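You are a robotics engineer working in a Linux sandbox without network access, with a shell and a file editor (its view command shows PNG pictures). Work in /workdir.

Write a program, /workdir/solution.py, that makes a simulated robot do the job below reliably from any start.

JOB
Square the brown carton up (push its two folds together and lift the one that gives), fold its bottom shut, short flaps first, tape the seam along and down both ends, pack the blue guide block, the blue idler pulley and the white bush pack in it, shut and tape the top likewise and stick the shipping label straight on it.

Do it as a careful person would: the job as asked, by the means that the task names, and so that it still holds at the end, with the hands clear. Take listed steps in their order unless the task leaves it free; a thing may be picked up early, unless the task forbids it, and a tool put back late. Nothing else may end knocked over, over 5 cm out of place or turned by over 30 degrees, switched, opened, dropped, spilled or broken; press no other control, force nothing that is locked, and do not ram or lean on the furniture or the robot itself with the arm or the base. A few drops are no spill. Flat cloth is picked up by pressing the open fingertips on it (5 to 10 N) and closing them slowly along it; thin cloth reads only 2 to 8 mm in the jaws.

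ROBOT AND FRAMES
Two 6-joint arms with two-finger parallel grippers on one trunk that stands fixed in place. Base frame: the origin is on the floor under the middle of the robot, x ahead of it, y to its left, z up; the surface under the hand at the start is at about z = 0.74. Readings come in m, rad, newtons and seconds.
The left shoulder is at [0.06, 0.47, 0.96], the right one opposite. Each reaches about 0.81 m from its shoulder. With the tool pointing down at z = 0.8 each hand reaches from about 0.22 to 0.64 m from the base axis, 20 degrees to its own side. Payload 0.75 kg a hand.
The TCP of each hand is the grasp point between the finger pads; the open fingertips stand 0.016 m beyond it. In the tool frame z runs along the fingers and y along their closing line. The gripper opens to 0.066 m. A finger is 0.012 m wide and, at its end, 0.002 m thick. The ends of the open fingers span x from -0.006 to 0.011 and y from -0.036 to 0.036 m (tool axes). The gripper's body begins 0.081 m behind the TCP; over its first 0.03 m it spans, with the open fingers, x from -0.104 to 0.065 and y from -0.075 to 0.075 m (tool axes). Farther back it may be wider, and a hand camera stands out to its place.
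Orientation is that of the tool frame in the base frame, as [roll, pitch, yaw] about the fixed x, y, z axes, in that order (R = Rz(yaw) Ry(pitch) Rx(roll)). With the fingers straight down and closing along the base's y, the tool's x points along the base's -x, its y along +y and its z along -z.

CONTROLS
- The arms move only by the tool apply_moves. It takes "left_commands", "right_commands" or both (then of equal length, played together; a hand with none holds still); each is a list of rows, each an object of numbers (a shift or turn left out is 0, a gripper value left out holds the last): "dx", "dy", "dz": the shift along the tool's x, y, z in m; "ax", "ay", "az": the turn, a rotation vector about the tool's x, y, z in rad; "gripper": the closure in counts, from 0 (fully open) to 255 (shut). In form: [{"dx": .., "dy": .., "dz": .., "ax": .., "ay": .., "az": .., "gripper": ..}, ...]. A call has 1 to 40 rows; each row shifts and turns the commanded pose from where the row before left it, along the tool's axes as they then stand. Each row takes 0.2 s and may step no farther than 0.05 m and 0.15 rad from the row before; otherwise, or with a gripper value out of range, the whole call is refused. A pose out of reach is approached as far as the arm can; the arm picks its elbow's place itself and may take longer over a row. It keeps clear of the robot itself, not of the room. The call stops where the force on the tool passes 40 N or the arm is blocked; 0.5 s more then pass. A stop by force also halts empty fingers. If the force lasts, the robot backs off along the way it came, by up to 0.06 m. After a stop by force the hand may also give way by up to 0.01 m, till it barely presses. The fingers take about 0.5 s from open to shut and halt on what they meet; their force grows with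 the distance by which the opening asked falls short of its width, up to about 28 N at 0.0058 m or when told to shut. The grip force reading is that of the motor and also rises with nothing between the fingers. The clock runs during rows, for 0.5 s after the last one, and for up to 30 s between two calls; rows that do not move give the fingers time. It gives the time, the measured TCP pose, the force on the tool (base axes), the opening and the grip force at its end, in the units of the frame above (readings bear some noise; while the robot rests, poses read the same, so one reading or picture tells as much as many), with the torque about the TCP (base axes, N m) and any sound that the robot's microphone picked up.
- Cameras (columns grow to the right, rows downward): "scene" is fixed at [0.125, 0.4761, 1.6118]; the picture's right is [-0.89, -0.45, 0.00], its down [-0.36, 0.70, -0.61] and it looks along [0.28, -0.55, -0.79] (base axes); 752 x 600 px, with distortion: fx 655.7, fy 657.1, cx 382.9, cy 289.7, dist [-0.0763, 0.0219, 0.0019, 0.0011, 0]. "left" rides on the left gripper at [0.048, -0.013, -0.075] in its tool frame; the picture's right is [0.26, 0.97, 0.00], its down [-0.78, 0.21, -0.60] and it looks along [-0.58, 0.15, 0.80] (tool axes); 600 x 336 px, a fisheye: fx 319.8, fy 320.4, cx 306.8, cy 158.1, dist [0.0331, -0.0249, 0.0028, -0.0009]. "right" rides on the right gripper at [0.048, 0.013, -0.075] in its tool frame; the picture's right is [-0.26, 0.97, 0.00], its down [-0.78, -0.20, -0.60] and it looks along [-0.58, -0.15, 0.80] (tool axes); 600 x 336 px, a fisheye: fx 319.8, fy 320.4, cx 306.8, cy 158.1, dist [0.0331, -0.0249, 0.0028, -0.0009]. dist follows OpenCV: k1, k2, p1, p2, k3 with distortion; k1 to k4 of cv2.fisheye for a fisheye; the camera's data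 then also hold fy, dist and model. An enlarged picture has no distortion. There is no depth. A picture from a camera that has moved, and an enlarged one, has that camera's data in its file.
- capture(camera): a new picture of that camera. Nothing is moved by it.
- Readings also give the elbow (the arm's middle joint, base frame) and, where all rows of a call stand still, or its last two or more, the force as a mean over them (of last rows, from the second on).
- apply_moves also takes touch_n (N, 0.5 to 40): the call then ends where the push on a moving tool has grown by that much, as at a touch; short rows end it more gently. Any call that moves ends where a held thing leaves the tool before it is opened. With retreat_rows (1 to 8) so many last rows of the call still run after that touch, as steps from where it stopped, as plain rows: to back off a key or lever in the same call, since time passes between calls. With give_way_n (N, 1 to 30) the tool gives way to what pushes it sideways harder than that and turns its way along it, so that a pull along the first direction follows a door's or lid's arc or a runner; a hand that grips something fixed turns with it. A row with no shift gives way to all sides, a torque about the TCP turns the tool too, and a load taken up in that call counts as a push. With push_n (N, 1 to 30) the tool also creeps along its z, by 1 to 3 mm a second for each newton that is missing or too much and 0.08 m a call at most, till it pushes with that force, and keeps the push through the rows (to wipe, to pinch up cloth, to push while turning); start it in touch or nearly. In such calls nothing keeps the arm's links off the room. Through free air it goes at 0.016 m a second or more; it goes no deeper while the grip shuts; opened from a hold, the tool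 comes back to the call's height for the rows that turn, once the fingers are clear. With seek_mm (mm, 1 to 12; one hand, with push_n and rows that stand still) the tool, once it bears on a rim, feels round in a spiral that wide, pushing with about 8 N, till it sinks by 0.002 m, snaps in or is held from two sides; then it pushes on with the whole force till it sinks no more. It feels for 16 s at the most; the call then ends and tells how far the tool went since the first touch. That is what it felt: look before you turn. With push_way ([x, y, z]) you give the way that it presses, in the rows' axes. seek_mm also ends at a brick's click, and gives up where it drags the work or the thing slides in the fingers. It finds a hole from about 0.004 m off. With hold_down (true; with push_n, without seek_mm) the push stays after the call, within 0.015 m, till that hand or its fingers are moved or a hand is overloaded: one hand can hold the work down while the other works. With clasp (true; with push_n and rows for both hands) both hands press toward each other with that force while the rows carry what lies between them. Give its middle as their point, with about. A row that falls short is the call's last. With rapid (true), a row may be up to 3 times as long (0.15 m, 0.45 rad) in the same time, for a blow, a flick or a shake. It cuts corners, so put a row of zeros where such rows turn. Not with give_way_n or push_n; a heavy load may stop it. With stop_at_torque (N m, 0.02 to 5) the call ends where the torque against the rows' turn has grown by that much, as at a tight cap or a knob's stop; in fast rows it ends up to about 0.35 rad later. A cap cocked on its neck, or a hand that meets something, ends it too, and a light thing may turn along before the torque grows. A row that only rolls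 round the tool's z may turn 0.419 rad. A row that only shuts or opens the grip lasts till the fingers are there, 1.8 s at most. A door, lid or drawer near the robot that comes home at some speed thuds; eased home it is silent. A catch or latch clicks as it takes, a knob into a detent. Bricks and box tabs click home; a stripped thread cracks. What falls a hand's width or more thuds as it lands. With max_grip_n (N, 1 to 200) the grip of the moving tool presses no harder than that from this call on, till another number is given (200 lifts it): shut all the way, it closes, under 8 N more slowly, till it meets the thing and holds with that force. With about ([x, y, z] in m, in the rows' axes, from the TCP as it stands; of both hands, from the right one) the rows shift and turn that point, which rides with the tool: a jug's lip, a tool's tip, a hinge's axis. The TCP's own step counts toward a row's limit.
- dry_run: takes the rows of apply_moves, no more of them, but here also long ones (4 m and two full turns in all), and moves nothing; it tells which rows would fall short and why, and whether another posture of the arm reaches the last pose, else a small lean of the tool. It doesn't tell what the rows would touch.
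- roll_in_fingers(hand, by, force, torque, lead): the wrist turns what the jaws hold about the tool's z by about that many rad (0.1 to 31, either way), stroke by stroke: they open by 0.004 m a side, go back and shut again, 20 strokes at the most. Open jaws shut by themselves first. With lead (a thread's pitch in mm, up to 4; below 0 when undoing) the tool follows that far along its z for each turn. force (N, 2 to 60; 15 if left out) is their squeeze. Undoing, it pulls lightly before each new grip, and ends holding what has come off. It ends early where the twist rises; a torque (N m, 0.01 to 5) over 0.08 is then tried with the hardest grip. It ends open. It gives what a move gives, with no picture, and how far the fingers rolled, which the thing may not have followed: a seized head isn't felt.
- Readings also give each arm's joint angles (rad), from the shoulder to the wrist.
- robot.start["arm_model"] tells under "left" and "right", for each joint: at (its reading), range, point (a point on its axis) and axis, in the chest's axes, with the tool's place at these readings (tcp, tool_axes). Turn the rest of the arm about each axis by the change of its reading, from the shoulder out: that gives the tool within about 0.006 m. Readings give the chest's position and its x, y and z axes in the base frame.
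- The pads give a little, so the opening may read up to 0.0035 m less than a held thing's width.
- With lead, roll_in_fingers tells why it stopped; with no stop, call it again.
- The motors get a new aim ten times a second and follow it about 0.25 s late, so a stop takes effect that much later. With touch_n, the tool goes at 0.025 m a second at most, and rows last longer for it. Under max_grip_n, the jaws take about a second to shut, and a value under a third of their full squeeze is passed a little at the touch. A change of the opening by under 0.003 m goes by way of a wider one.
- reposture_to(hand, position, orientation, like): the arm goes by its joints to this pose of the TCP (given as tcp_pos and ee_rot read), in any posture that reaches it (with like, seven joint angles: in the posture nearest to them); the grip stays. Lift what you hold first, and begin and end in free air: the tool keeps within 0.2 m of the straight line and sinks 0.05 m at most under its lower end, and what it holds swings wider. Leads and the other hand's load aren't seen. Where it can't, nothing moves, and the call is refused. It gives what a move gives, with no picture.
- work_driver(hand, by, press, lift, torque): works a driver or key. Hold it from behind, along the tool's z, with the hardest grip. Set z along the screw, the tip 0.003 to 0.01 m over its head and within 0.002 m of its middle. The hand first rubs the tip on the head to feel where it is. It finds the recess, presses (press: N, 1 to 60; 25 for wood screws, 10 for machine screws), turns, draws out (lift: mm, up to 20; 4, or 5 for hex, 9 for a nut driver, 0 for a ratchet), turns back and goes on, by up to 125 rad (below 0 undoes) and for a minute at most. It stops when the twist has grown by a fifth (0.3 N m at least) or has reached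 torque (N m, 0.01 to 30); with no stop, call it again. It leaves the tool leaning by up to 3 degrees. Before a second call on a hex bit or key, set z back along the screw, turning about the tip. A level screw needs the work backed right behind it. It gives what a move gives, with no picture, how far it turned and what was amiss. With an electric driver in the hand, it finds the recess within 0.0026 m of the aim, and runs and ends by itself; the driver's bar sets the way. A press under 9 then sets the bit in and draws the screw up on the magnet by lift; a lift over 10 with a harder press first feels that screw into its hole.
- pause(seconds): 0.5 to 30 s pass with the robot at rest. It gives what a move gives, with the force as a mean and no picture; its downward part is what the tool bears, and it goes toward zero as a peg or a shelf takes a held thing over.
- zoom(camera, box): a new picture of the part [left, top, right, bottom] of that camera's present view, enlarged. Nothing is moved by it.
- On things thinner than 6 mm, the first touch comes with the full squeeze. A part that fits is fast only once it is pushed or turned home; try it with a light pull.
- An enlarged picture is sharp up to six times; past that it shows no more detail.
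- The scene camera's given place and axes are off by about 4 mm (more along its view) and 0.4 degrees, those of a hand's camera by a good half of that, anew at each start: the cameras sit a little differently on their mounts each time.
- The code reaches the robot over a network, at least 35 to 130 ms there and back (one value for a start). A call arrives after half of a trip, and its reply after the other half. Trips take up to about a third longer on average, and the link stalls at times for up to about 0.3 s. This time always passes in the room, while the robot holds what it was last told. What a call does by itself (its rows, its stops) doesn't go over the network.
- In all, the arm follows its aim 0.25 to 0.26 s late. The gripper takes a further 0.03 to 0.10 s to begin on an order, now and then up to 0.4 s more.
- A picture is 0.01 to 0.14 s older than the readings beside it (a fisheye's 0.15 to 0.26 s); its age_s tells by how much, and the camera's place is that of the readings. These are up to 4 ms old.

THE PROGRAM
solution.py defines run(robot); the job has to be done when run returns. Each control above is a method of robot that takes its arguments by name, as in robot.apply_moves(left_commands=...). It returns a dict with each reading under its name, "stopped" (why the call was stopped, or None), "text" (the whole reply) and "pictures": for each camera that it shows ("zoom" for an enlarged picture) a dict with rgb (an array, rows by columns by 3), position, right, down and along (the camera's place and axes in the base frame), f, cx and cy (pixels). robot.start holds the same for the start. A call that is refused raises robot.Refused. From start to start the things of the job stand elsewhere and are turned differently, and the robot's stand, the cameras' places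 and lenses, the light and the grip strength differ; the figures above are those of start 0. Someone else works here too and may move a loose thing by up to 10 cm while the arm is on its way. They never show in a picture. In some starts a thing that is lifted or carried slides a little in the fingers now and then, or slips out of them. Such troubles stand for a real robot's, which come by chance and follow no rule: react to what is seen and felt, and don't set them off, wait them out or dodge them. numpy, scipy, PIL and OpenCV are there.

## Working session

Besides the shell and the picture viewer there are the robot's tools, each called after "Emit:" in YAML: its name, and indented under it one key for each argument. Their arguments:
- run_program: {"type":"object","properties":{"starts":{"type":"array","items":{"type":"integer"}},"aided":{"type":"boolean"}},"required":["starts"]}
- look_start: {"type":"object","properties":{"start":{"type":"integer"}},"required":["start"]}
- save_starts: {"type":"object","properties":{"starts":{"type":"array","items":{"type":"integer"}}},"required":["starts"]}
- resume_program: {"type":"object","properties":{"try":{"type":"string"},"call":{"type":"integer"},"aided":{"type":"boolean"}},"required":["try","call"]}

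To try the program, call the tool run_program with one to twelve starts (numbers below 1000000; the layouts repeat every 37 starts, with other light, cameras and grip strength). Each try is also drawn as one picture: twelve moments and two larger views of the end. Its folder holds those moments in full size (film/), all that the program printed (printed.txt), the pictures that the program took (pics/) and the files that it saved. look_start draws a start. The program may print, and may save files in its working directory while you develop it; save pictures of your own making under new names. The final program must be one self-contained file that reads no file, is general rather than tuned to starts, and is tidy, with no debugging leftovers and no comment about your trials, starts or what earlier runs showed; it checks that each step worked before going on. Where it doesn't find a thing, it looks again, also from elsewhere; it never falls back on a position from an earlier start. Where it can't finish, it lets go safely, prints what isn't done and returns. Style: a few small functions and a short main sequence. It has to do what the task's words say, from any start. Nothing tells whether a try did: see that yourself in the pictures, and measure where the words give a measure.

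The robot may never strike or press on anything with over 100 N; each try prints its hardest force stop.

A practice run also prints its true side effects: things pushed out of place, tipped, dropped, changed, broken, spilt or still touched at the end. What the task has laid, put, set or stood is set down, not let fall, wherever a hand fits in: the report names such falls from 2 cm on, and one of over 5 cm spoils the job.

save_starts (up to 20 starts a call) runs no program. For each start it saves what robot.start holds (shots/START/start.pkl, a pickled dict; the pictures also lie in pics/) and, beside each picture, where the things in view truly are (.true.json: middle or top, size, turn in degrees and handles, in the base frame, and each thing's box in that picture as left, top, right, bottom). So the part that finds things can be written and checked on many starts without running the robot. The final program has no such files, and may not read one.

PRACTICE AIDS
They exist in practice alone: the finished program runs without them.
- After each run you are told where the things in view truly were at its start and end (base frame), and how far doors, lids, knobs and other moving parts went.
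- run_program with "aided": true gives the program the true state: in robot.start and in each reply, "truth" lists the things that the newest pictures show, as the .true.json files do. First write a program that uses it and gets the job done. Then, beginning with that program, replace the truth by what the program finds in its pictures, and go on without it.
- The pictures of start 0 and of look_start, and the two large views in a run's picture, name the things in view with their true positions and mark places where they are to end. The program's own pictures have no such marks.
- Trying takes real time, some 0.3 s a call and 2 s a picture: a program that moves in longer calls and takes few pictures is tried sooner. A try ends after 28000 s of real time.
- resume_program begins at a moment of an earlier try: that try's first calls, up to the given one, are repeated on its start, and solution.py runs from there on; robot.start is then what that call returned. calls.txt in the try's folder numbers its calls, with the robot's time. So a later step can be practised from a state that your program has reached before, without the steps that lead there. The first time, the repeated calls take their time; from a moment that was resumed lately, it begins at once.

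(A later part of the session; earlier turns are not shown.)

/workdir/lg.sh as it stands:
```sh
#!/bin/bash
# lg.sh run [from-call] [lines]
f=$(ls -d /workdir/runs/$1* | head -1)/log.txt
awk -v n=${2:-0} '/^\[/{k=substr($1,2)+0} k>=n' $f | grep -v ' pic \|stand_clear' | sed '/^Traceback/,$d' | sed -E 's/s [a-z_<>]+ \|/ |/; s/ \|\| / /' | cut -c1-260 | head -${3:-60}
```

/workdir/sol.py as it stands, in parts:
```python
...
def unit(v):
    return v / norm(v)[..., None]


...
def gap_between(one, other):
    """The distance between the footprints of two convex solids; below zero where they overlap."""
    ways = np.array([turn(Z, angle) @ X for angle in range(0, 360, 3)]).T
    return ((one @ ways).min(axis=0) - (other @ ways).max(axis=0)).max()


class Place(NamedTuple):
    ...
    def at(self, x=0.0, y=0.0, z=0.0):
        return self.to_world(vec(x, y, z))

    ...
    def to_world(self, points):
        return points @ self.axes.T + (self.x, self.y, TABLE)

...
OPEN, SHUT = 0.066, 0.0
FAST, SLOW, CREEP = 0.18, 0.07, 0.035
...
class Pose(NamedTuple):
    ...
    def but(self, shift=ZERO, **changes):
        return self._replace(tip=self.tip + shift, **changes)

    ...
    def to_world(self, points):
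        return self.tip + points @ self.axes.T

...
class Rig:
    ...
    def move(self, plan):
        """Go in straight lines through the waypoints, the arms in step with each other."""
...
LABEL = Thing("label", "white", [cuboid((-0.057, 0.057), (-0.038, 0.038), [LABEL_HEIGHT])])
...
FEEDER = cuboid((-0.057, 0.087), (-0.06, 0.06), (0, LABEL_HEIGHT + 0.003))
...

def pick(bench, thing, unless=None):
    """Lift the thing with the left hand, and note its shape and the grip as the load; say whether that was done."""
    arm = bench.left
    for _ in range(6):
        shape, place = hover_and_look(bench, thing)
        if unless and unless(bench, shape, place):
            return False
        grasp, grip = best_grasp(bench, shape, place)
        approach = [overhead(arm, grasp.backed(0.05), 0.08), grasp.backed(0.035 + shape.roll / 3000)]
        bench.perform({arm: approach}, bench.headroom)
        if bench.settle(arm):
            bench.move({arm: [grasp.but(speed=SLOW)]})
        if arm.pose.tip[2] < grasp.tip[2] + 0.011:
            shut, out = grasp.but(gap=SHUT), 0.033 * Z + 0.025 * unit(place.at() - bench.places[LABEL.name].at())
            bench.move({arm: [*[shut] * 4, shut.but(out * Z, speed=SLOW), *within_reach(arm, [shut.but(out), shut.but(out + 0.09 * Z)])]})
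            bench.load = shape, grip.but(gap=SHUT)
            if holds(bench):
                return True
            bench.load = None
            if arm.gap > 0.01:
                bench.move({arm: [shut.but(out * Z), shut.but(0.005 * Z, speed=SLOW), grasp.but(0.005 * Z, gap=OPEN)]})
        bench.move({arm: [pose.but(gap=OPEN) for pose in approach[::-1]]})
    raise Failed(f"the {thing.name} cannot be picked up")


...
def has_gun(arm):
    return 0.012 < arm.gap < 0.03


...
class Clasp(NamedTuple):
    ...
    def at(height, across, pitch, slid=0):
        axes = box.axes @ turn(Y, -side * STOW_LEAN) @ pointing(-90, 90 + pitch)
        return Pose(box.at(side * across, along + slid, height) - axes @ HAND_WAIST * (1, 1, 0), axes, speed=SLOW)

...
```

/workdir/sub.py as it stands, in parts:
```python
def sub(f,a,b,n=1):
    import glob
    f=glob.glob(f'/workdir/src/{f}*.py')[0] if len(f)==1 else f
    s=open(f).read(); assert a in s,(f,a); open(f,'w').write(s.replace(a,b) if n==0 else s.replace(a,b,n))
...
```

```bash
cd /workdir && ./lg.sh 113_start112 526 30; cat src/e_gun.py
```

```text
[526] 1276 | r 344,-172,995 e 1,-1,-0 f -3,-2,-0 o66 C 400,-160,792 y38 up90 p-0 w89 bt90 ft90 lt91 rt90
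    see label105/0 435,-135 y-51.0 m0.88 ERR -2,1 y2.0
===== 16 put the tape gun back
[530] 1283 | r 430,-567,979 e -2,-2,-2 f 0,-1,1 o66 C 400,-160,792 y38 up90 p0 w89 bt90 rt90
    see tape gun53/0 522,-612 y0.0 m0.79 ERR 9,0 y1.0
[533] 1285 | r 431,-566,978 e -1,-1,-3 f -0,1,0 o66 C 400,-160,792 y38 up90 p0 w89 bt90 rt90
    see tape gun53/0 520,-612 y-0.5 m0.81 ERR 8,0 y0.5
[536] 1291 | r 450,-639,863 e 1,-1,-2 f -0,0,1 o50 C 401,-160,792 y38 up90 p0 w89 rt90
[537] 1293 | r 451,-640,746 e 1,-1,1 f -5,1,5 o50 <gun 38,-19,4 -30,-2,-59 t0> C 401,-160,792 y38 up90 p0 w89 rt90
[538] 1296 | r 450,-638,804 e 0,-0,-1 f 1,-2,-6 o22 <gun 6,-17,30 -53,1,-42 t7> C 401,-160,792 y38 up90 p0 w89 rt90
[539] 1298 | r 458,-526,860 e -3,2,-5 f 4,-2,-5 o22 <gun -3,-16,31 -38,1,-56 t26> C 400,-160,792 y38 up90 p0 w89 bt90 ft90 lt91 rt90
  ! call 540 lay_gun<put_gun stopped in row 12 (right hand): the force on the tool passed its limit at 40 N {}
[540] 1301 | r 484,-529,782 e 0,0,0 f 1,-1,2 o22 <gun 8,-17,29 -54,-0,-41 t0> C 400,-160,792 y38 up90 p0 w89 bt90 ft90 rt90
[541] 1304 | r 464,-529,868 e 3,-1,3 f -0,0,-2 o50 C 400,-160,792 y38 up90 p0 w89 bt90 ft90 lt91 rt90
[542] 1309 | r 430,-467,982 e 1,-2,1 f -3,2,-2 o66 C 400,-160,792 y38 up90 p0 w89 bt90 ft90 lt91 rt90
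    see tape gun53/0 548,-501 y3.0 m0.82 ERR 8,-2 y0.0
DONE 1311s call 545 C 400,-160,792 y38 up90 p0 w89 bt90 ft90 lt91 rt90
# ------------------------------------------------------------------ the tape gun

GUN_GRIP = Pose(vec(-0.07, -0.027, 0.005), pointing(0, 47, 180))
GUN_HOLD = Pose(vec(-0.063, -0.027, 0.007), pointing(0, 42, 180))
GUN_MASS_CENTRE, GUN_WEIGHT = vec(0.0, -0.015, 0.029), 4.4
GUN_PARK, GUN_SPOT = Place(0.52, -0.61, 0), Place(0.54, -0.49, 0)


def gun_pose(grip, roller, axes, force=ZERO, speed=SLOW):
    """The hand's pose that puts the gun's roller at a point, bears the gun and presses the roller with a force."""
    to_tip, weight = axes @ (grip.tip - ROLLER), GUN_WEIGHT * Z
    twist = np.cross(force, to_tip) + np.cross(axes @ (GUN_MASS_CENTRE - grip.tip), weight)
    return Pose(roller + to_tip, axes @ grip.axes, SHUT, force + weight, twist, speed)


def gun_over(place, grip, height, speed=SLOW):
    return gun_pose(grip, place.to_world(ROLLER) + height * Z, place.axes, speed=speed)


def has_gun(arm):
    return 0.012 < arm.gap < 0.03


def gun_grasp(arm, place):
    """The grasp on the handle, swung a little if the wrist's limits ask for it; None if it is out of reach."""
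    grasp = gripping(place, GUN_GRIP).but(gap=0.05)
    swung = [grasp.but(axes=turn(Z, swing) @ grasp.axes) for swing in (0, 3, -3, 6, -6, 9, -9, 12, -12)]
    return next((pose for pose in swung if arm.reaches(pose, pose.but(0.12 * Z))), None)


def find_gun(bench):
    """How and where the gun lies, seen from close by if possible."""
    def close_by(shapes, reach, swing):
        place = bench.places[GUN.name]
        return identify(bench.look_closely(bench.right, place.at(-0.05), 0.34), shapes, place, reach, swing)

    sighting = close_by([GUN._replace(proof=0.65)], 0.04, 20)
    if not sighting:
        sighting = bench.find(SHAPES[GUN.name], 0.7, 180)
        sighting = close_by(SHAPES[GUN.name], 0.09, 180) or sighting
    bench.places[GUN.name] = sighting[1]
    return sighting


def gripped(grasp, lift):
    """Waypoints that come down on the gun, grip it and lift it a little."""
    shut = grasp.but(gap=SHUT)
    return [grasp.backed(0.06, gap=OPEN), grasp.but(gap=OPEN), shut, shut, shut, shut.but(lift * Z)]


def laying_over(arm, shape, place):
    """Ways to take a gun on its edge by the roll and to lay it over onto its plate."""
    side = np.sign(shape.roll)
    for lean, yaw, most in itertools.product((0, 20, -20, 40, -40), (0, 180), (0, 30)):
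        grip = Pose(vec(0, -0.004 * side, 0.054), pointing(yaw, 90 + lean)).backed(0.024)
        over = turn(X, -42 * side)
        down = gripping(GUN_SPOT.shifted(0, -0.06 * side), Pose(over @ grip.tip + 0.019 * Z, over @ grip.axes))
        yield within_reach(arm, gripped(gripping(place, grip), 0.05), most=most), [down.but(0.06 * Z), down]


def hanging(arm, shape, place):
    """Ways to hang an upturned gun by the end of its handle and to lay it down again, nose first."""
    for lean, yaw, turned in itertools.product((0, 20, -20, 40, -40), (0, 180), (15, -25)):
        grasp = gripping(place, Pose(vec(-0.165, 0.027, 0.012), pointing(0, 90 + lean, yaw)))
        arc = [Pose(vec(0.1, -0.027, 0.012) - turn(Y, angle) @ X * (0.275 - 0.015 * sin(angle)),
                    pointing(0, 80 - 25 * sin(angle), yaw + shape.roll)) for angle in range(75, -1, -15)]
        swing = [arc[0].but(vec(-0.1, 0, 0.06), axes=turn(Y, 45) @ arc[0].axes), arc[0].but(0.06 * Z)]
        yield gripped(grasp, 0.08), [gripping(GUN_SPOT._replace(yaw=turned), pose) for pose in swing + arc]


def swinging(arm, shape, place):
    """Ways to take a gun that lies flat by its handle and to slide it round on the table."""
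    for share, along, yaw in itertools.product((1, 0.6), (-0.09, -0.13), (0, 180)):
        grip = Pose(vec(along, -0.027, 0.008), pointing(yaw, 90))
        way = [gripping(place.towards(GUN_SPOT, part), grip) for part in np.linspace(0, share, 7)]
        yield [gripped(way[0], 0.008) + [pose.but(0.008 * Z) for pose in way] + way[-1:]]


def dragging(arm, shape, place):
    """Ways to draw a gun nearer with the fingertips pressed on its roll."""
    start = Pose(place.at(z=shape.size[2] + 0.003), arm.radial(place.at(), 90), 0.03, -12 * Z)
    for share in 1.2, 0.6:
        end = start.but(share * (GUN_SPOT.at() - place.at()))
        yield [within_reach(arm, [start.slack(0.06 * Z), start.slack(0.01 * Z), start, end], most=44)]


def fetch_gun(bench, shape, place):
    """Bring a gun that lies awkwardly to where it can be gripped for use."""
    def merit(ways):
        room = clearance(ways[0][1].to_world(hand_points(OPEN)), obstacles(bench, GUN))
        return all(arm.reaches(*way) for way in ways), min(room, 0.005)

    arm, method = bench.right, {0: swinging, 90: laying_over, 180: hanging}[abs(shape.roll)]
    ways = max([*method(arm, shape, place), *dragging(arm, shape, place)], key=merit)
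    first, *others = ([pose.but(speed=SLOW) for pose in way] for way in ways)
    bench.travel({arm: [overhead(arm, first[0], 0.08), *first]}, bench.headroom)
    bench.move({arm: first[:1]})
    bench.settle(arm)
    bench.move({arm: first[1:]})
    if others and arm.gap > 0.012:
        bench.perform({arm: others[0]}, others[0][0].tip[2])
    elif others:
        bench.move({arm: first[1:2]})
    away = arm.aim.backed(0.06, gap=OPEN)
    bench.move({arm: [arm.aim.slack(gap=OPEN)] * 2 + [away, overhead(arm, away, 0.08)]})
    bench.places[GUN.name] = GUN_SPOT


def take_gun(bench):
    arm = bench.right
    for _ in range(9):
        shape, place = find_gun(bench)
        grasp = gun_grasp(arm, place)
        if shape.roll or not grasp or abs(place.yaw) > 50 or clearance(grasp.to_world(HAND_BODY), obstacles(bench, GUN)) < 0.01:
            fetch_gun(bench, shape, place)
            continue
        bench.perform({arm: [grasp.but(0.12 * Z), grasp.but(0.05 * Z), grasp.but(speed=SLOW)]}, bench.headroom)
        bench.move({arm: [grasp.but(gap=SHUT)] * 4 + [gun_over(place, GUN_GRIP, 0.06).but(axes=grasp.axes)]})
        if has_gun(arm):
            return
        bench.move({arm: [grasp.but(0.12 * Z)]})
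    raise Failed("the tape gun cannot be picked up")


def lay_gun(bench, place):
    arm, down = bench.right, gun_grasp(bench.right, place) or gripping(place, GUN_GRIP).but(gap=0.05)
    above = gun_over(place, GUN_GRIP, 0.12).but(axes=down.axes)
    bench.travel({arm: [above, down]}, above.tip[2])
    if has_gun(arm):
        bench.move({arm: [above.but(-0.09 * Z), down.but(gap=SHUT, speed=CREEP)]})
        bench.move({arm: [arm.aim.slack(gap=0.05)] * 2 + [down.but(0.06 * Z, speed=SLOW), down.but(0.12 * Z)]})
    bench.places[GUN.name] = place


def put_gun(bench, goal):
    """See to it that the gun lies at the goal."""
    for _ in range(6):
        if has_gun(bench.right):
            lay_gun(bench, goal)
        shape, place = find_gun(bench)
        if not shape.roll and place.is_near(goal, 0.025, 18):
            return
        take_gun(bench)
    raise Failed("the tape gun cannot be put in its place")


def make_room(bench):
    clear_goods(bench)
    if bench.places[GUN.name].to_world(GUN.corners)[:, 1].max() > GUN_PARK.y + 0.07:
        put_gun(bench, GUN_PARK)
```

```bash
cd /workdir && sed -n '/^53[89]/,/^542/p' runs/113_start112/calls.txt | cut -c1-400 | head -20; grep -n "gun" hook.py | head -20; ls runs/113_start112/pics | tail -20; ls runs/113_start112/film
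```

```text
538 1296.0 s apply_moves
539 1298.2 s apply_moves
540 1301.2 s apply_moves
541 1303.8 s apply_moves
542 1308.8 s apply_moves
18:    for th,k,dy,off in ((BLOCK,'blue guide block',90,0),(PULLEY,'blue idler pulley',0,0),(PACK,'white bush pack',0,0),(LABEL,'shipping label',90,0),(FLAT,'brown carton',90,(0,-.085)),(GUN,'red tape gun',0,0)):
65:    g=S.T.get('red tape gun')
66:    if 'red tape gun' in S.fresh and 60<g['tilt']<120 and cpose(S.T):
73:        for k in ('red tape gun','blue guide block','blue idler pulley','white bush pack','shipping label'):
529_scene.json
529_scene.png
532_left.json
532_left.png
536_right.json
536_right.png
540_scene.json
540_scene.png
543_left.json
543_left.png
546_scene.json
546_scene.png
570_right.json
570_right.png
574_right.json
574_right.png
577_right.json
577_right.png
586_right.json
586_right.png
00_0s.png
01_91s.png
02_174s.png
03_301s.png
04_437s.png
05_559s.png
06_712s.png
07_799s.png
08_895s.png
09_972s.png
10_1171s.png
11_1311s.png
```

```bash
cd /workdir && cat hook.py; cat runs/113_start112/printed.txt | tail -20
```

```text
import sys,os,pickle,time,traceback,shutil
import sol
from sol import *
np.set_printoptions(precision=3,suppress=True,linewidth=220)
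OPT={}
class S: th=2; C=None; stale=''; n=0; T={}; fresh=set(); clock=0; log=None; b=None
def log(*a): print(*a,file=S.log,flush=True)
def say(*a): print(*a); log(*a)
def mm(v): return ','.join('%.0f'%(1000*x) for x in v)
def who():
    f=sys._getframe(2); o=[]
    while f and len(o)<2:
        if f.f_code.co_name not in ('call','mv','send','play','move','travel','perform','look','run','<lambda>','call_','play_','move_','<module>','_run_code','_run_module_as_main','_run_module_code','run_path'): o.append(f.f_code.co_name)
        f=f.f_back
    return '<'.join(o)
def tplaces(T):
    o={}
    for th,k,dy,off in ((BLOCK,'blue guide block',90,0),(PULLEY,'blue idler pulley',0,0),(PACK,'white bush pack',0,0),(LABEL,'shipping label',90,0),(FLAT,'brown carton',90,(0,-.085)),(GUN,'red tape gun',0,0)):
        if k not in T: continue
        t=T[k]; p=Place(*t['centre'][:2],t['yaw']+dy)
        if off: p=Place(*p.at(*off)[:2],p.yaw)
        if th is GUN: p=Place(*Place(*t['handles'][0][:2],p.yaw).at(.124,.027)[:2],p.yaw)
        o[th.name]=p
    return o
def cpose(T,fresh=None):
    """true middle of the walls, axes (bottom->top, toward left wall, front->back) and wall angle"""
    fresh=fresh or S.fresh or set(T); th=S.th
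    for n,f in (('left wall',0),('right wall',0),('back wall',180)):
        if n in fresh: th=S.th=abs(f-T[n]['now'])
    u=vec(0,-cos(th),sin(th)); n=vec(0,sin(th),cos(th))*.00175; A=[];B=[]
    for w,c,h in (('front',-.085*u-.00175*Z,.0505),('back',.085*u+.00175*Z,.0505),('left',.12*Y+n,.047),('right',-.12*Y-n,.047)):
        for k,key,p in (('brown carton' if w=='front' else w+' wall','centre',c),(w+' top flap','pivot',c+h*X),(w+' bottom flap','pivot',c-h*X)):
            if k in fresh: A.append(p); B.append(T[k][key])
    A=np.array(A);B=np.array(B)
    if len(A)>2 and np.linalg.svd(A-A.mean(0))[1][1]>.01:
        R=Rotation.align_vectors(B-B.mean(0),A-A.mean(0))[0].as_matrix(); S.C=(B.mean(0)-R@A.mean(0),R); S.stale=''
    else: S.stale='?'
    return S.C
def truth():
    T=S.T; o=''
    if T and cpose(T):
        c,R=S.C; o+=f"C{S.stale} {mm(c)} y{wrap(bearing(R[:,1])-90):.0f} up{np.degrees(np.arctan2(R[2,0],R[2,2])):.0f} p{np.degrees(np.arcsin(R[2,1])):.0f} w{S.th:.0f}"
    for n in sorted(S.fresh):
        if abs(T[n].get('now',0))>=1 and 'wall' not in n: o+=' %s%d'%(''.join(w[0] for w in n.split()[:2]),T[n]['now'])
    return o
_call,_play,_locate=Rig.call,Rig.play,sol.locate
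def call_(s,control,**k):
    if control=='reposture_to': log('    FLIP',k['hand'],who())
    r=_call(s,control,**k); S.n+=1; S.clock=r.get('clock',S.clock)
    if 'truth' in r:
        S.fresh={t['name'].replace('brown carton ','') for t in r['truth']}
        for t in r['truth']: S.T[t['name'].replace('brown carton ','')]=t
    known=('left_','right_','chest','clock','truth','pictures','text','stopped','left joints allow','right joints allow','taken','stops so')
    ex={a:b for a,b in r.items() if not a.startswith(known) and 'times;' not in a}
    if ex or r['stopped']: (log if list(ex)==['heard'] and not r['stopped'] else say)('  ! call',S.n,who(),(r['stopped'] or '').split('; the')[0].replace(' (the readings are from after the stop)',''),ex)
    if control=='apply_moves' and 'scene' in r.get('pictures',{}): cv2.imwrite(f'my/m{S.n:03d}.jpg',r['pictures']['scene']['rgb'][:,:,::-1])
    if control=='capture':
        c=k['camera']; p=r['pictures'][c]; cv2.imwrite(f'my/{S.n:03d}_{c}.png',p['rgb'][:,:,::-1])
        pickle.dump({'cam':{k:v for k,v in p.items() if k!='rgb'},'T':S.T,'fresh':S.fresh,'b':s,'who':who()},open(f'my/{S.n:03d}_{c}.pkl','wb')); log(f'[{S.n}] pic {c}',who())
    return r
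def play_(s,orders):
    ok=_play(s,orders); o=f'[{S.n}] {S.clock:.0f}s {who()}'
    for a in s.arms:
        if a in orders or a.aim.push.any(): o+=f' | {a.name[0]} {mm(a.pose.tip)} e {mm(a.pose.tip-a.aim.tip)} f {mm(a.force/1000)} o{a.gap*1000:.0f}'
    g=S.T.get('red tape gun')
    if 'red tape gun' in S.fresh and 60<g['tilt']<120 and cpose(S.T):
        c,R=S.C; P=Place(c[0],c[1],wrap(bearing(R[:,1])-90,180)); h=P.to_local(vec(*g['handles'][0])); d=P.to_local(vec(*g['centre']))-h
        sl=np.degrees(np.arctan2(-d[2],-d[1]))+10.2; r=h+turn(X,sl)@vec(0,-.234,-.034); r[0]=h[0]+2.4*d[0]
        n=P.axes.T@s.right.pose.axes@GUN_GRIP.axes.T@X
        o+=f" ROLLER {mm(r-Z*(c[2]-TABLE+.0525))} sl{sl:.0f} hand{np.degrees(np.arctan2(-n[2],-n[1])):.0f} F {mm(P.axes.T@s.right.force/1000)} t{g['tilt']}"
    else:
      for a in s.arms:
        for k in ('red tape gun','blue guide block','blue idler pulley','white bush pack','shipping label'):
            if k in S.fresh and a.gap<.06 and norm(a.pose.tip-S.T[k]['centre'])<.1: o+=f" <{k.split()[-1]} "+' '.join(mm((x-a.pose.tip)@a.pose.axes) for x in [S.T[k]['centre']]+S.T[k].get('handles',[]))+f" t{S.T[k]['tilt']}>"
    log(o,'||',truth()); return ok
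def locate_(view,thing,place,reach,swing):
    p,m=_locate(view,thing,place,reach,swing); t=tplaces(S.T).get(thing.name)
    if 'carton' in thing.name and S.T and cpose(S.T):
        c,R=S.C; t=Place(c[0],c[1],bearing(R[:,1])-90)
        if thing.corners[:,0].max()>.13: t=Place(*t.at(0,-.085*(1-cos(S.th)))[:2],t.yaw)
    if 'fit_errors' not in who(): m>.28 and log(f'    see {thing.name}{thing.corners[:,2].max()*1000:.0f}/{thing.roll} {mm(p[:2])} y{p.yaw:.1f} m{m:.2f}',f'ERR {mm(vec(*p[:2])-t[:2])} y{wrap(p.yaw-t.yaw,180):.1f}' if t else '')
    return p,m
_fit=sol.fit_errors
def fit_(b,views,place):
    r=_fit(b,views,place); p=b.places['carton']; S.fit=' '.join(str(int(100*edge_rays(v,p,.005)[0].mean())) for v in views); log('    FIT',len(views),r,S.fit,[mm(a.joint_error) for a in b.arms],[mm(a.camera_error) for a in b.arms],mm(b.scene_error)); return r
sol.fit_errors=fit_
Rig.__getstate__=lambda s:{k:v for k,v in s.__dict__.items() if k!='robot'}
_move=Rig.move
def move_(s,plan):
    if not any(w in who() for w in OPT.get('fine','-').split(',')): return _move(s,plan)
    for i in range(max(map(len,plan.values()))):
        ok=_move(s,{a:[p[min(i,len(p)-1)]] for a,p in plan.items()})
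        if 'snap' in OPT:
            for c in OPT['snap'].split(','): peek(s,s.places['carton'].at(.03,.02,.11) if c=='zbox' else getattr(s,c[1:]).pose.to_world(.03*Z)) if c[0]=='z' else s.call('capture',camera=c)
        if not ok: break
    return ok
def peek(b,point,half=70):
    if not hasattr(S,'v'): S.v=b.look()
    r,c=S.v.project(point); r,c=int(np.clip(r,half,599-half)),int(np.clip(c,half,751-half))
    p=b.call('zoom',camera='scene',box=[c-half,r-half,c+half,r+half])['pictures']['zoom']
    cv2.imwrite(f'my/{S.n:03d}_zoom.png',cv2.resize(p['rgb'][:,:,::-1],(400,400),interpolation=cv2.INTER_AREA))
def run(robot):
    Rig.move=move_
    Rig.call,Rig.play,sol.locate=call_,play_,locate_
    os.makedirs('my',exist_ok=True); os.makedirs('state',exist_ok=True); S.log=open('log.txt','w'); shutil.copy('/workdir/sol.py','sol.txt')
    steps=getattr(sol,'STEPS',[]); first=0
    if 'resume' in OPT:
        c=[pickle.load(open(f,'rb')) for f in OPT['resume']]
        b,S.n,S.T=min(c,key=lambda x:sum(norm(a.read_tcp-robot.start[a.name+'_tcp_pos']) for a in x[0].arms)); b.robot=robot; first=int(OPT.get('as',OPT['step'])); b.__dict__.setdefault('load',None); b.__dict__.setdefault('carton',standing_box(BOTTOM_UP,*LONG_IN) if first>4 else FLAT); upgrade(b)
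    else:
        b=Bench(robot)
        for t in robot.start.get('truth',[]): S.T[t['name'].replace('brown carton ','')]=t
    S.b=b
    def keep(i):
        if i!=first: b.wait(.5)
        pickle.dump((b,S.n,S.T),open(f'state/{i}@{S.n}.pkl','wb'))
    try:
        for i in range(first,int(OPT.get('stop',len(steps)))+1):
            keep(i)
            if i==int(OPT.get('stop',len(steps))): break
            log('=====',i,steps[i][0])
            try: steps[i][1](b,*steps[i][2:])
            except Failed as e:
                say(f'RETRY step {i} call {S.n}:',e); log('   ','<'.join(f'{f.name}:{f.lineno}' for f in traceback.extract_tb(e.__traceback__)[1:])); let_go(b); steps[i][1](b,*steps[i][2:])
        if 'x' in OPT:
            import extra; getattr(extra,OPT['x'])(b)
        say(f'DONE {S.clock:.0f}s call {S.n}',truth())
    except Failed as e: say(f'FAILED step {i} call {S.n} {S.clock:.0f}s:',e,truth()); log(traceback.format_exc())
    except Exception: say(traceback.format_exc()[-900:])
def upgrade(b):
    for a in b.arms:
        if not hasattr(a,'sent'): a.sent=Pose(a.sent_tcp,a.sent_axes); a.arrivals=0
        if len(a.camera_error)==3: a.camera_error=np.r_[a.camera_error@np.array([[.26*a.side,.97,0],[-.78,.21*a.side,-.6],[-.58,.15*a.side,.8]]).T,0,0,0]
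    return b
def view(f):
    d=pickle.load(open(f[:-3]+'pkl','rb')); b=upgrade(d['b']); n=f.split('_')[-1][:-4]
    v=View(dict(d['cam'],rgb=cv2.imread(f[:-3]+'png')[:,:,::-1]),b.tints[n],b.table_left or 9,getattr(b,n,None)).correct(b.scene_error); v.d=d; return v
_ot=Arm.legs_to
def ot_(a,poses,over):
    try: return _ot(a,poses,over)
    except Failed:
        for p in poses: log('   ',mm(p.tip),'STAND' if p.meets_stand() else '',*['%.2f %s'%(a.margin(q),q.round(1)) for q in a.postures(p)])
        raise
Arm.legs_to=ot_
  ! call 438 lay_gun<put_gun stopped in row 30 (right hand): the held thing left the tool {'heard': 'thud'}
  ! call 540 lay_gun<put_gun stopped in row 12 (right hand): the force on the tool passed its limit at 40 N {}
DONE 1311s call 545 C 400,-160,792 y38 up90 p0 w89 bt90 ft90 lt91 rt90
```

```bash
cd /workdir && python3 - <<'E'
from sub import *
sub('e',"""        bench.move({arm: [above.but(-0.09 * Z), down.but(gap=SHUT, speed=CREEP)]})
""","""        lowered = down.but(gap=SHUT, speed=CREEP)
        if not bench.move({arm: [above.but(-0.09 * Z), lowered]}) and has_gun(arm):
            bench.move({arm: [lowered.but(0.008 * Z)]})
""")
sub('d',"""            shut, out = grasp.but(gap=SHUT), 0.033 * Z + 0.025 * unit(place.at() - bench.places[LABEL.name].at())
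""","""            shut, out = grasp.but(gap=SHUT), first_lift(bench, shape, place)
""")
sub('d',"""def pick(bench""",'''def first_lift(bench, thing, place):
    """The shift that takes the thing off the table and, where it lies by the feeder, out from under the label."""
    feeder = bench.places[LABEL.name]
    room = gap_between(place.to_world(thing.corners), feeder.to_world(FEEDER))
    return 0.033 * Z + np.clip(0.035 - room, 0, 0.025) * unit(place.at() - feeder.at())


def pick(bench''')
E
cat src/f_erect.py src/g_flaps.py; python3 build.py
```

```text
# ------------------------------------------------------------------ squaring the carton up

LINED_UP = Place(0.37, -0.235, 0)


def sliding(arm, start, goal, spot):
    """Waypoints that press steep fingertips on a spot of the flat carton and take it to the goal; or None."""
    tips = [start.towards(goal, min(1, 1.6 * share))._replace(yaw=start.towards(goal, share).yaw).at(*spot, 0.011 - 0.002 * arm.side)
            for share in np.linspace(0, 1, 9)]
    tips.append(tips[-1] + 0.012 * unit(tips[-1] - tips[0]))
    for dip, swing in itertools.product((75, 85, 65, 55), (0, 25)):
        way = [Pose(tip, arm.radial(tip, dip, swing), SHUT, -8 * Z, speed=SLOW) for tip in tips]
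        way = [way[0].slack(0.06 * Z), way[0].slack(0.02 * Z), way[0].but(push=-3 * Z, speed=CREEP), *way, way[-1].slack(0.06 * Z)]
        if arm.reaches(*way):
            return way
    return None


def slide_flat(bench, start, goal):
    """Slide the flat carton under both hands, or under the right one alone where the left does not reach."""
    spots = [vec(0.11 * cos(angle), 0.17 * sin(angle)) for angle in vec(95, 115, 75, 135, 55) - start.towards(goal, 0.5).yaw]
    plans = [{arm: sliding(arm, start, goal, share * spot) for arm, share in zip(bench.arms, (1, -0.5))} for spot in spots]
    for plan in *plans, {bench.right: sliding(bench.right, start, goal, (0, 0))}:
        if all(plan.values()):
            bench.travel(plan, TABLE + 0.18)
            bench.move({arm: way[1:3] for arm, way in plan.items()})
            for arm in plan:
                arm.aim = plan[arm][3]
                bench.bear(arm, -Z)
            return bench.move({arm: way[3:] for arm, way in plan.items()})
    raise Failed("the flat carton is out of reach")


def line_up(bench):
    """Bring the flat carton square in front of the robot, with both folds in reach."""
    for _ in range(7):
        place = find_flat(bench, 0.25)
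        if place.is_near(LINED_UP, 0.018, 6):
            return place
        slide_flat(bench, place, LINED_UP)
        bench.places[FLAT.name] = LINED_UP
    raise Failed("the flat carton cannot be lined up")


def on_fold(place, angle, ahead=0, down=0, speed=SLOW):
    """The right hand with its upper fingertip in the fold, when the carton is opened by this angle."""
    axes = place.axes @ turn(X, np.interp(angle, (60, 135), (40, -5))) @ pointing(0, 90)
    fold = place.at(0, -SLOT - 2 * HALF_WIDTH * cos(angle), CARD + 2 * HALF_WIDTH * sin(angle))
    return Pose(fold - 0.0075 * axes[:, 1], axes, 0.011, place.axes @ (0, ahead, -down), speed=speed)


def at_fold(place, ahead=0, speed=SLOW):
    """The left hand with its fingertips on the table against the left fold."""
    axes = place.axes @ turn(X, -41) @ pointing(180, 90)
    return Pose(place.at(0, FOLD + 0.002, 0.001), axes, SHUT, place.axes @ (0, -ahead, -2), speed=speed)


def raise_fold(bench, place, ease):
    """Push the folds together, the right hand eased off the table, and lift its fold till the walls stand; say whether it gave."""
    left, right = bench.arms
    ends = {left: at_fold(place, 15, CREEP), right: on_fold(place, 2, 15, 2, CREEP).but(ease * Z)}
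    ways = {}
    for arm, end in ends.items():
        beside = end.but(place.axes @ (0, min(0, 0.022 * arm.side), 0), push=-2 * Z)
        ways[arm] = [overhead(arm, beside, 0.1), beside.slack(0.02 * Z, speed=FAST), beside, end.but(push=-2 * Z), end]
    bench.travel({left: ways[left], right: [*ways[right], on_fold(place, 90), on_fold(place, 136)]}, TABLE + 0.15)
    gave = bench.move(ways) and abs(norm(left.pose.tip - right.pose.tip) - 2 * FOLD - 0.005) < 0.013
    for stages in ((14, 13, 1), (25, 8, 2), (37, 6, 2), (50, 5, 2)), ((63, 5, 3), (76, 4, 5), (90, 3, 8)):
        plan = {left: [at_fold(place, ahead) for _, ahead, _ in stages], right: [on_fold(place, *stage) for stage in stages]}
        gave = gave and bench.move(plan) and norm(left.pose.tip - right.pose.tip) < 2 * FOLD - 0.01
    if not gave:
        bench.move({arm: way[1::-1] for arm, way in ways.items()})
    return gave


def bend_beyond_square(bench, place):
    """Slide the carton clear of the label and fold it over so far that it springs back square."""
    left, right, eased, place = *bench.arms, on_fold(place, 90, 3, 4), place.shifted(0, -0.05)
    bench.move({left: [left.aim.slack(0.02 * Z), at_fold(place, 4).but(0.02 * Z)],
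                right: [eased, on_fold(place, 90, 2, 4), on_fold(place, 92, 3, 14)]})
    bench.bear(right, -Z)
    bench.move({left: [left.aim.slack(place.axes @ away, speed=FAST) for away in ((0, 0.05, 0.03), (0, 0.2, 0.15))]})
    bench.move({right: [on_fold(place, *stage) for stage in ((102, 1, 11), (114, 0, 8), (126, 0, 6), (134, 0, 5))]})
    bench.wait(5)
    bench.move({right: [*(on_fold(place, angle) for angle in (124, 112, 100)), on_fold(place, 90).but(0.06 * Z)]})
    bench.places[FLAT.name] = place


def find_tube(bench):
    """Where the lying carton is, and by what angle it is open."""
    def sighting(angle):
        seen, merit = locate(scene, lying_tube(angle), place, 0.15, 20)
        return merit + sum(locate(view, lying_tube(angle), seen, 0, 0)[1] for view in closer if view), seen, angle

    place = bench.places[FLAT.name]
    bench.stand_clear(place.to_world(lying_tube(90).corners))
    scene, closer = bench.look(), [bench.look_closely(bench.left, place.at(0, HALF_WIDTH, HALF_WIDTH), 0.22, back=0.33)]
    _, bench.places[FLAT.name], angle = max(map(sighting, (2, 20, 40, 60, 75, 83, 90, 97, 105)))
    return bench.places[FLAT.name], angle


def square_up(bench):
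    for ease in 0, 0.0015, 0.003, -0.0015:
        place = line_up(bench).shifted(0, 0.01)
        if raise_fold(bench, place, ease):
            bend_beyond_square(bench, place)
        place, angle = find_tube(bench)
        if angle > 70:
            return
        if angle > 10:
            slide_flat(bench, place, LINED_UP)
    raise Failed("the carton does not open")


# ------------------------------------------------------------------ carrying the carton

STATION = Place(0.387, -0.16, 39)


class Clasp(NamedTuple):
    """Both hands on the end walls: the open left one rolls the carton, the shut right one is its pivot."""
    place: Place
    height: float
    roll: float = 60
    lean: float = 40
    heading: float = 80

    def towards(self, goal, share):
        return Clasp(self.place.towards(goal.place, share), *((1 - share) * vec(*self[1:]) + share * vec(*goal[1:])))

    def hands(self, squeeze=0, raised=0.0, apart=0.0, speed=SLOW):
        along, axes = self.place.axes @ Y, self.place.axes @ turn(Y, self.roll) @ pointing(-90, self.lean)
        middle, half = self.place.at(z=self.height + raised), (HALF_LENGTH + 0.006 + apart) * along
        return (Pose(middle + half, axes, 0.06, -squeeze * along, speed=speed),
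                Pose(middle - half, pointing(self.heading + self.place.yaw / 2, 30), SHUT, squeeze * along, speed=speed))


def carry(bench, start, goal, squeeze=14):
    """Clasp the carton, lift it as high as its roll needs and set it down again; say whether it was held."""
    def plan(*stages):
        return dict(zip(bench.arms, zip(*stages)))

    def held(*stages):
        bench.move(plan(*stages))
        return norm(bench.left.pose.tip - bench.right.pose.tip) > 2 * HALF_LENGTH

    level = 0.19 if start.roll != goal.roll else start.height + 0.012
    way = [start.towards(goal, share)._replace(height=level).hands(squeeze, speed=0.1) for share in np.linspace(0, 1, 9)]
    there = [start.hands(0, 0.13, 0.05), start.hands(0, 0.015, 0.025, FAST), start.hands(), start.hands(squeeze)]
    bench.travel(plan(*there, *way, goal.hands()), max(HIGH, bench.headroom))
    end = goal if held(*there) else start
    carried = end is goal and held(*way) and held(goal.hands(squeeze, -0.005))
    bench.move(plan(end.hands(), end.hands(), end.hands(0, 0.015, 0.025), end.hands(0, 0.15, 0.05, FAST)))
    bench.places[FLAT.name] = end.place
    return carried


def shift(bench, start, goal, height):
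    """Carry the standing carton from one place to another, in a clasp that both arms reach."""
    def reached(first, last):
        stages = first.hands(0, 0.15, 0.05), first.hands(0, 0.015, 0.025), first.hands(), last.hands(), last.hands(0, 0.15, 0.05)
        return all(arm.reaches(*way) for arm, way in zip(bench.arms, zip(*stages)))

    options = [(Clasp(start, height, *left, heading), Clasp(goal, height, *left, heading))
               for left in ((60, 40), (70, 50), (60, 60), (0, 60)) for heading in (80, 60)]
    carry(bench, *next((option for option in options if reached(*option)), options[0]))


def stand_on_end(bench):
    tube = bench.places[FLAT.name]
    for _ in range(3):
        if carry(bench, Clasp(tube.shifted(0, HALF_WIDTH), HALF_WIDTH, -90, 2 - tube.yaw), Clasp(STATION, FLAT_SIDE, 0, 35), 9):
            return
        tube, _ = find_tube(bench)
    raise Failed("the carton cannot be stood on end")
# ------------------------------------------------------------------ the flaps

BOTTOM_UP, UPRIGHT = WALL + FLAP + 0.001, WALL + CARD
FLAPS_UP, SHORT_IN, FAR_IN, LONG_IN, FLAPS_DOWN = (0, 0, 0), (90, 0, 0), (90, 52, 0), (90, 52, 52), (90, 90, 90)
LONG_ARC = (0, 0, 0), (10, 6, 0), (25, 7.5, 2), (38, 7, 4), (51, 5.5, 6), (64, 3.5, 7), (77, 1.5, 8), (90, 0, 9)
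LONG_FOLD = [-20], [-15], *LONG_ARC, [90], [70], [45]


def on_short_flap(arm, place, top, angle, force=0):
    """A shut hand on the short flap at its end of the carton, when that is folded in by an angle."""
    flap = place.axes @ turn(X, arm.side * angle)
    tip = place.at(0, arm.side * (HALF_LENGTH + 0.002), top - CARD) + flap @ (0, 0.005 * arm.side, 0.055)
    axes = pointing(place.yaw - 90 * arm.side, np.interp(angle, (90, 145), (62, 76)) - 4 * arm.side)
    return Pose(tip, axes, SHUT, flap @ (0, -arm.side * force, 0), speed=SLOW)


def on_long_flap(arm, place, top, angle, inwards=0, down=0, radius=None):
    """The left hand on the far long flap or the right hand on the near one, folded in by an angle."""
    flap = place.axes @ turn(Y, -arm.side * angle)
    tip = place.at(arm.side * HALF_WIDTH, 0, top) + flap @ (0.005 * arm.side, 0, radius or np.interp(angle, (40, 90), (0.068, 0.055)))
    axes = arm.radial(place.at(), 49 - 5 * arm.side, -8 - 8 * arm.side)
    return Pose(tip, axes, SHUT, place.axes @ (-arm.side * inwards, 0, -down), speed=SLOW)


def between_short_flaps(arm, place, top, depth, inwards=0, down=0):
    """The open hand this deep in the gap between the short flaps, where it wedges both of them down."""
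    tip = place.at(-0.054, 0, top - depth)
    swing = np.copysign(10, place.yaw - bearing(tip - arm.shoulder))
    return Pose(tip, arm.radial(tip, 90, swing, 180), OPEN, place.axes @ (inwards, 0, -down), speed=SLOW)


def fold_pair(bench, ways, top, seconds):
    """Fold flaps in, hold them while the creases set and let them rise in three last stages; say whether they gave."""
    ways = {arm: within_reach(arm, way) for arm, way in ways.items()}
    bench.perform({arm: [overhead(arm, way[0], 0.06), *way[:-5]] for arm, way in ways.items()}, TABLE + top + 0.11)
    gave = all(norm(arm.pose.tip - way[-6].tip) < 0.024 for arm, way in ways.items())
    if gave:
        bench.move({arm: way[-5:-3] for arm, way in ways.items()})
        bench.wait(seconds)
    ways = {arm: way[-3:] if gave else way[-6::-1] for arm, way in ways.items()}
    bench.move({arm: [*way, overhead(arm, way[-1], 0.08)] for arm, way in ways.items()})
    return gave


def fold_short(bench, place, top):
    place, stages = measured(bench, place), [[-20], [0], *([angle, 5] for angle in range(13, 144, 13)), [115], [90], [70]]
    return fold_pair(bench, {arm: [on_short_flap(arm, place, top, *stage) for stage in stages] for arm in bench.arms}, top, 25)


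def fold_long(bench, arm, place, top):
    """The arm folds its long flap while the other one backs the opposite wall up."""
    beside = [[-20], (-70, 0, 0, 0.02), (0, 0, 0, -0.008)]
    backing = [*beside, *((0, inwards, 0, -0.008) for _, inwards, _ in LONG_ARC[1:]), *beside[::-1]]
    return fold_pair(bench, {hand: [on_long_flap(hand, place, top, *stage) for stage in stages]
                             for hand, stages in ((arm, LONG_FOLD), (bench.other(arm), backing))}, top, 4)


def fold_far(bench, place, top):
    return fold_long(bench, bench.left, place, top)


def fold_near(bench, place, top):
    return fold_long(bench, bench.right, place, top)


def fold_far_wedged(bench, place, top):
    """The right hand keeps proud short flaps out of the far flap's way, and holds the carton by resting on the near flap."""
    left, right = bench.arms
    keeping = [[-0.06], [-0.02], *((0.022, inwards / 2, 7) for _, inwards, _ in LONG_ARC[:-2]), [-0.02], *[[-0.06]] * 4]
    return fold_pair(bench, {left: [on_long_flap(left, place.shifted(0, 0.035), top, *stage) for stage in LONG_FOLD],
                             right: [between_short_flaps(right, place, top, *stage) for stage in keeping]}, top, 4)


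def find_box(bench, top, *states):
    """Where the standing carton is, with its flaps in whichever of the states fits best."""
    bench.carton, place = bench.find([standing_box(top, *state) for state in states], 0.15, 30)
    return place


def measured(bench, place):
    """The carton's place as seen from right above it."""
    arm = bench.left if place.y > STATION.y / 2 else bench.right
    view = bench.look_closely(arm, place.at(z=bench.carton.size[2]), 0.24)
    bench.fold_up(arm)
    return (identify(view, [bench.carton], place, 0.03, 12) or (None, place))[1]


def placed(bench, goal, top, *states):
    """The carton's place, after it has been moved to the goal if it stood off it."""
    for _ in range(4):
        place = find_box(bench, top, *states)
        if not place.is_near(goal, 0.018, 4):
            place = measured(bench, place)
        if place.is_near(goal, 0.022, 4.7):
            return place
        shift(bench, place, goal, top - 0.03)
    raise Failed("the carton does not stay within reach")


def fold_flaps(bench, top, states, attempts):
    """Try the folds in turn till the flaps give, and not the whole carton."""
    for fold in attempts:
        place = placed(bench, STATION, top, *states)
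        if fold(bench, place, top) and find_box(bench, top, *states).is_near(place, 0.025, 15):
            return
    raise Failed("the flaps jam")


def close_short(bench, top):
    fold_flaps(bench, top, (FLAPS_UP, SHORT_IN), [fold_short] * 3)


def close_long(bench, top):
    fold_flaps(bench, top, (SHORT_IN, FAR_IN), [fold_far, fold_far_wedged] * 2)
    fold_flaps(bench, top, (FAR_IN, LONG_IN), [fold_near] * 3)
```

Emit:
run_program:
  starts: [130,131,132,133,134,135,136,137,138,139,140,141]
  aided: true

```text
start 130: the program ran to its end; ended at 1196 s after 491 calls; force stops 0; side effects: none; picture: runs/114_start130/film.png
truly, at the start (base frame, m): brown carton middle [0.449, -0.067, 0.742], turned -87.0 degrees; blue guide block middle [0.45, 0.16, 0.754], turned -152.0 degrees; brown carton inside top [0.404, -0.07, 0.828], turned -87.0 degrees; blue idler pulley middle [0.389, 0.301, 0.753], turned 26.0 degrees; white bush pack middle [0.511, 0.335, 0.755], turned -12.0 degrees; shipping label middle [0.591, 0.191, 0.815], turned -96.0 degrees; brown carton left bottom flap middle [0.357, -0.037, 0.749], turned to 0.0 degrees (shut 90.0, open 0.0); brown carton front bottom flap middle [0.355, -0.072, 0.742], turned to 0.0 degrees (shut 90.0, open 0.0); brown carton left wall middle [0.447, -0.032, 0.749], turned to 2.0 degrees (shut 90.0, open 0.0); label feeder middle [0.617, 0.188, 0.777], turned -96.0 degrees; brown carton back bottom flap middle [0.364, -0.242, 0.752], turned to 0.0 degrees (shut 90.0, open 0.0); brown carton right bottom flap middle [0.369, -0.277, 0.745], turned to -0.0 degrees (shut 90.0, open 0.0); brown carton left top flap middle [0.537, -0.028, 0.749], turned to 0.0 degrees (shut 90.0, open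 0.0); brown carton back wall middle [0.457, -0.237, 0.752], turned to 178.0 degrees (shut 90.0, open 0.0); brown carton front top flap middle [0.543, -0.063, 0.742], turned to 0.0 degrees (shut 90.0, open 0.0); brown carton right wall middle [0.459, -0.272, 0.745], turned to 2.0 degrees (shut 90.0, open 0.0)
truly, at the end (base frame, m): brown carton middle [0.453, -0.109, 0.792], turned -53.0 degrees; shipping label middle [0.418, -0.136, 0.845], turned -144.0 degrees; red tape gun middle [0.503, -0.492, 0.769], turned 4.0 degrees; brown carton right top flap middle [0.432, -0.226, 0.839], turned to 90.1 degrees (shut 90.0, open 0.0); brown carton right wall middle [0.459, -0.26, 0.792], turned to 88.9 degrees (shut 90.0, open 0.0); brown carton back top flap middle [0.351, -0.191, 0.843], turned to 90.1 degrees (shut 90.0, open 0.0); brown carton back wall middle [0.317, -0.217, 0.792], turned to 91.1 degrees (shut 90.0, open 0.0); brown carton front top flap middle [0.418, -0.135, 0.843], turned to 90.3 degrees (shut 90.0, open 0.0); brown carton left top flap middle [0.337, -0.1, 0.838], turned to 91.9 degrees (shut 90.0, open 0.0); brown carton front bottom flap middle [0.418, -0.135, 0.742], turned to 90.0 degrees (shut 90.0, open 0.0)
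truly, parts that move: brown carton left bottom flap turns from 90 (shut) to 0 (open) degrees: 0 at the start, 0 to 150.5 on the way, 89.8 at the end; brown carton front bottom flap turns from 90 (shut) to 0 (open) degrees: 0 at the start, 0 to 90.3 on the way, 90 at the end; brown carton left wall turns from 90 (shut) to 0 (open) degrees: 2 at the start, 2 to 134.9 on the way, 88.9 at the end; brown carton back bottom flap turns from 90 (shut) to 0 (open) degrees: 0 at the start, 0 to 90.4 on the way, 90 at the end; brown carton right bottom flap turns from 90 (shut) to 0 (open) degrees: -0 at the start, -0 to 156.1 on the way, 89.8 at the end; brown carton left top flap turns from 90 (shut) to 0 (open) degrees: 0 at the start, 0 to 150.8 on the way, 91.9 at the end; brown carton back wall turns from 90 (shut) to 0 (open) degrees: 178 at the start, 45.1 to 178 on the way, 91.1 at the end; brown carton front top flap turns from 90 (shut) to 0 (open) degrees: 0 at the start, -0.6 to 90.4 on the way, 90.3 at the end
DONE 1196s call 491 C 385,-163,792 y37 up90 p-0 w89 bt90 fb90 ft90 lt91 rt90

start 131: the program ran to its end; ended at 1208 s after 523 calls; force stops 0; side effects: none; picture: runs/114_start131/film.png
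truly, at the start (base frame, m): brown carton middle [0.382, -0.138, 0.742], turned -76.0 degrees; blue guide block middle [0.436, 0.115, 0.754], turned 141.0 degrees; brown carton inside top [0.339, -0.149, 0.828], turned -76.0 degrees; blue idler pulley middle [0.315, 0.044, 0.753], turned -171.0 degrees; white bush pack middle [0.304, 0.262, 0.755], turned -17.0 degrees; shipping label middle [0.61, 0.032, 0.815], turned -91.0 degrees; brown carton back wall middle [0.422, -0.303, 0.752], turned to 178.0 degrees (shut 90.0, open 0.0); brown carton back bottom flap middle [0.331, -0.325, 0.752], turned to 0.0 degrees (shut 90.0, open 0.0); brown carton front bottom flap middle [0.291, -0.16, 0.742], turned to 0.0 degrees (shut 90.0, open 0.0); brown carton left wall middle [0.374, -0.104, 0.749], turned to 2.0 degrees (shut 90.0, open 0.0); brown carton left bottom flap middle [0.286, -0.125, 0.749], turned to 0.0 degrees (shut 90.0, open 0.0); brown carton back top flap middle [0.513, -0.281, 0.752], turned to 0.0 degrees (shut 90.0, open 0.0); brown carton front top flap middle [0.473, -0.116, 0.742], turned to 0.0 degrees (shut 90.0, open 0.0); brown carton left top flap middle [0.461, -0.083, 0.749], turned to 0.0 degrees (shut 90.0, open 0.0); label feeder middle [0.636, 0.032, 0.777], turned -91.0 degrees; red tape gun middle [0.504, -0.5, 0.769], turned 35.0 degrees
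truly, at the end (base frame, m): brown carton middle [0.467, -0.105, 0.792], turned -52.0 degrees; shipping label middle [0.436, -0.13, 0.845], turned -142.0 degrees; red tape gun middle [0.503, -0.5, 0.769], turned 36.0 degrees; brown carton right top flap middle [0.447, -0.222, 0.839], turned to 90.0 degrees (shut 90.0, open 0.0); brown carton right wall middle [0.473, -0.255, 0.792], turned to 88.9 degrees (shut 90.0, open 0.0); brown carton back top flap middle [0.366, -0.187, 0.843], turned to 90.0 degrees (shut 90.0, open 0.0); brown carton back wall middle [0.331, -0.213, 0.792], turned to 91.1 degrees (shut 90.0, open 0.0); brown carton front top flap middle [0.433, -0.131, 0.843], turned to 90.3 degrees (shut 90.0, open 0.0); brown carton left top flap middle [0.352, -0.096, 0.838], turned to 92.0 degrees (shut 90.0, open 0.0); leaflet middle [0.815, -0.297, 0.873], turned -93.0 degrees
truly, parts that move: brown carton back wall turns from 90 (shut) to 0 (open) degrees: 178 at the start, 45 to 178 on the way, 91.1 at the end; brown carton back bottom flap turns from 90 (shut) to 0 (open) degrees: 0 at the start, 0 to 90.5 on the way, 90 at the end; brown carton front bottom flap turns from 90 (shut) to 0 (open) degrees: 0 at the start, 0 to 90.3 on the way, 90 at the end; brown carton left wall turns from 90 (shut) to 0 (open) degrees: 2 at the start, 2 to 135 on the way, 88.9 at the end; brown carton left bottom flap turns from 90 (shut) to 0 (open) degrees: 0 at the start, 0 to 150 on the way, 89.7 at the end; brown carton back top flap turns from 90 (shut) to 0 (open) degrees: 0 at the start, -1.7 to 90.3 on the way, 90 at the end; brown carton front top flap turns from 90 (shut) to 0 (open) degrees: 0 at the start, -0.4 to 90.4 on the way, 90.3 at the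 end; brown carton left top flap turns from 90 (shut) to 0 (open) degrees: 0 at the start, 0 to 150.9 on the way, 92 at the end
DONE 1208s call 523 C 399,-159,792 y38 up90 p0 w89 bt90 ft90 lt92 rt90

start 132: the program ran to its end; ended at 1211 s after 520 calls; force stops 0; side effects: none; picture: runs/114_start132/film.png
truly, at the start (base frame, m): brown carton middle [0.427, -0.213, 0.742], turned -90.0 degrees; blue guide block middle [0.441, -0.026, 0.754], turned -108.0 degrees; brown carton inside top [0.382, -0.213, 0.828], turned -90.0 degrees; blue idler pulley middle [0.354, 0.114, 0.753], turned 34.0 degrees; white bush pack middle [0.472, 0.133, 0.755], turned 81.0 degrees; shipping label middle [0.587, 0.147, 0.815], turned -104.0 degrees; brown carton back top flap middle [0.52, -0.383, 0.752], turned to 0.0 degrees (shut 90.0, open 0.0); brown carton back wall middle [0.427, -0.383, 0.752], turned to 178.0 degrees (shut 90.0, open 0.0); brown carton back bottom flap middle [0.333, -0.383, 0.752], turned to 0.0 degrees (shut 90.0, open 0.0); brown carton front top flap middle [0.521, -0.213, 0.742], turned to 0.0 degrees (shut 90.0, open 0.0); brown carton left top flap middle [0.517, -0.178, 0.749], turned to 0.0 degrees (shut 90.0, open 0.0); brown carton left wall middle [0.427, -0.178, 0.749], turned to 2.0 degrees (shut 90.0, open 0.0); brown carton front bottom flap middle [0.333, -0.213, 0.742], turned to 0.0 degrees (shut 90.0, open 0.0); brown carton left bottom flap middle [0.337, -0.178, 0.749], turned to 0.0 degrees (shut 90.0, open 0.0); red tape gun middle [0.592, -0.606, 0.769], turned 6.0 degrees; label feeder middle [0.612, 0.14, 0.777], turned -104.0 degrees
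truly, at the end (base frame, m): brown carton middle [0.461, -0.106, 0.792], turned -52.0 degrees; shipping label middle [0.426, -0.138, 0.845], turned -143.0 degrees; red tape gun middle [0.595, -0.61, 0.769], turned 10.0 degrees; brown carton right wall middle [0.469, -0.258, 0.792], turned to 87.8 degrees (shut 90.0, open 0.0); brown carton right top flap middle [0.442, -0.225, 0.837], turned to 93.3 degrees (shut 90.0, open 0.0)
truly, parts that move: brown carton back top flap turns from 90 (shut) to 0 (open) degrees: 0 at the start, -2.1 to 90.4 on the way, 90.1 at the end; brown carton back wall turns from 90 (shut) to 0 (open) degrees: 178 at the start, 45 to 178 on the way, 92.2 at the end; brown carton back bottom flap turns from 90 (shut) to 0 (open) degrees: 0 at the start, 0 to 90.4 on the way, 90 at the end; brown carton front top flap turns from 90 (shut) to 0 (open) degrees: 0 at the start, -0.5 to 90.3 on the way, 90.3 at the end; brown carton left top flap turns from 90 (shut) to 0 (open) degrees: 0 at the start, 0 to 150.1 on the way, 91.5 at the end; brown carton left wall turns from 90 (shut) to 0 (open) degrees: 2 at the start, 2 to 135 on the way, 87.8 at the end; brown carton front bottom flap turns from 90 (shut) to 0 (open) degrees: 0 at the start, 0 to 90.3 on the way, 90 at the end; brown carton left bottom flap turns from 90 (shut) to 0 (open) degrees: 0 at the start, 0 to 149.7 on the way, 89.8 at the end
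DONE 1211s call 520 C 394,-162,793 y38 up89 p1 w88 rt93

start 133: the program ran to its end; ended at 1384 s after 551 calls; force stops 1, the hardest at 40 N; side effects: none; picture: runs/114_start133/film.png
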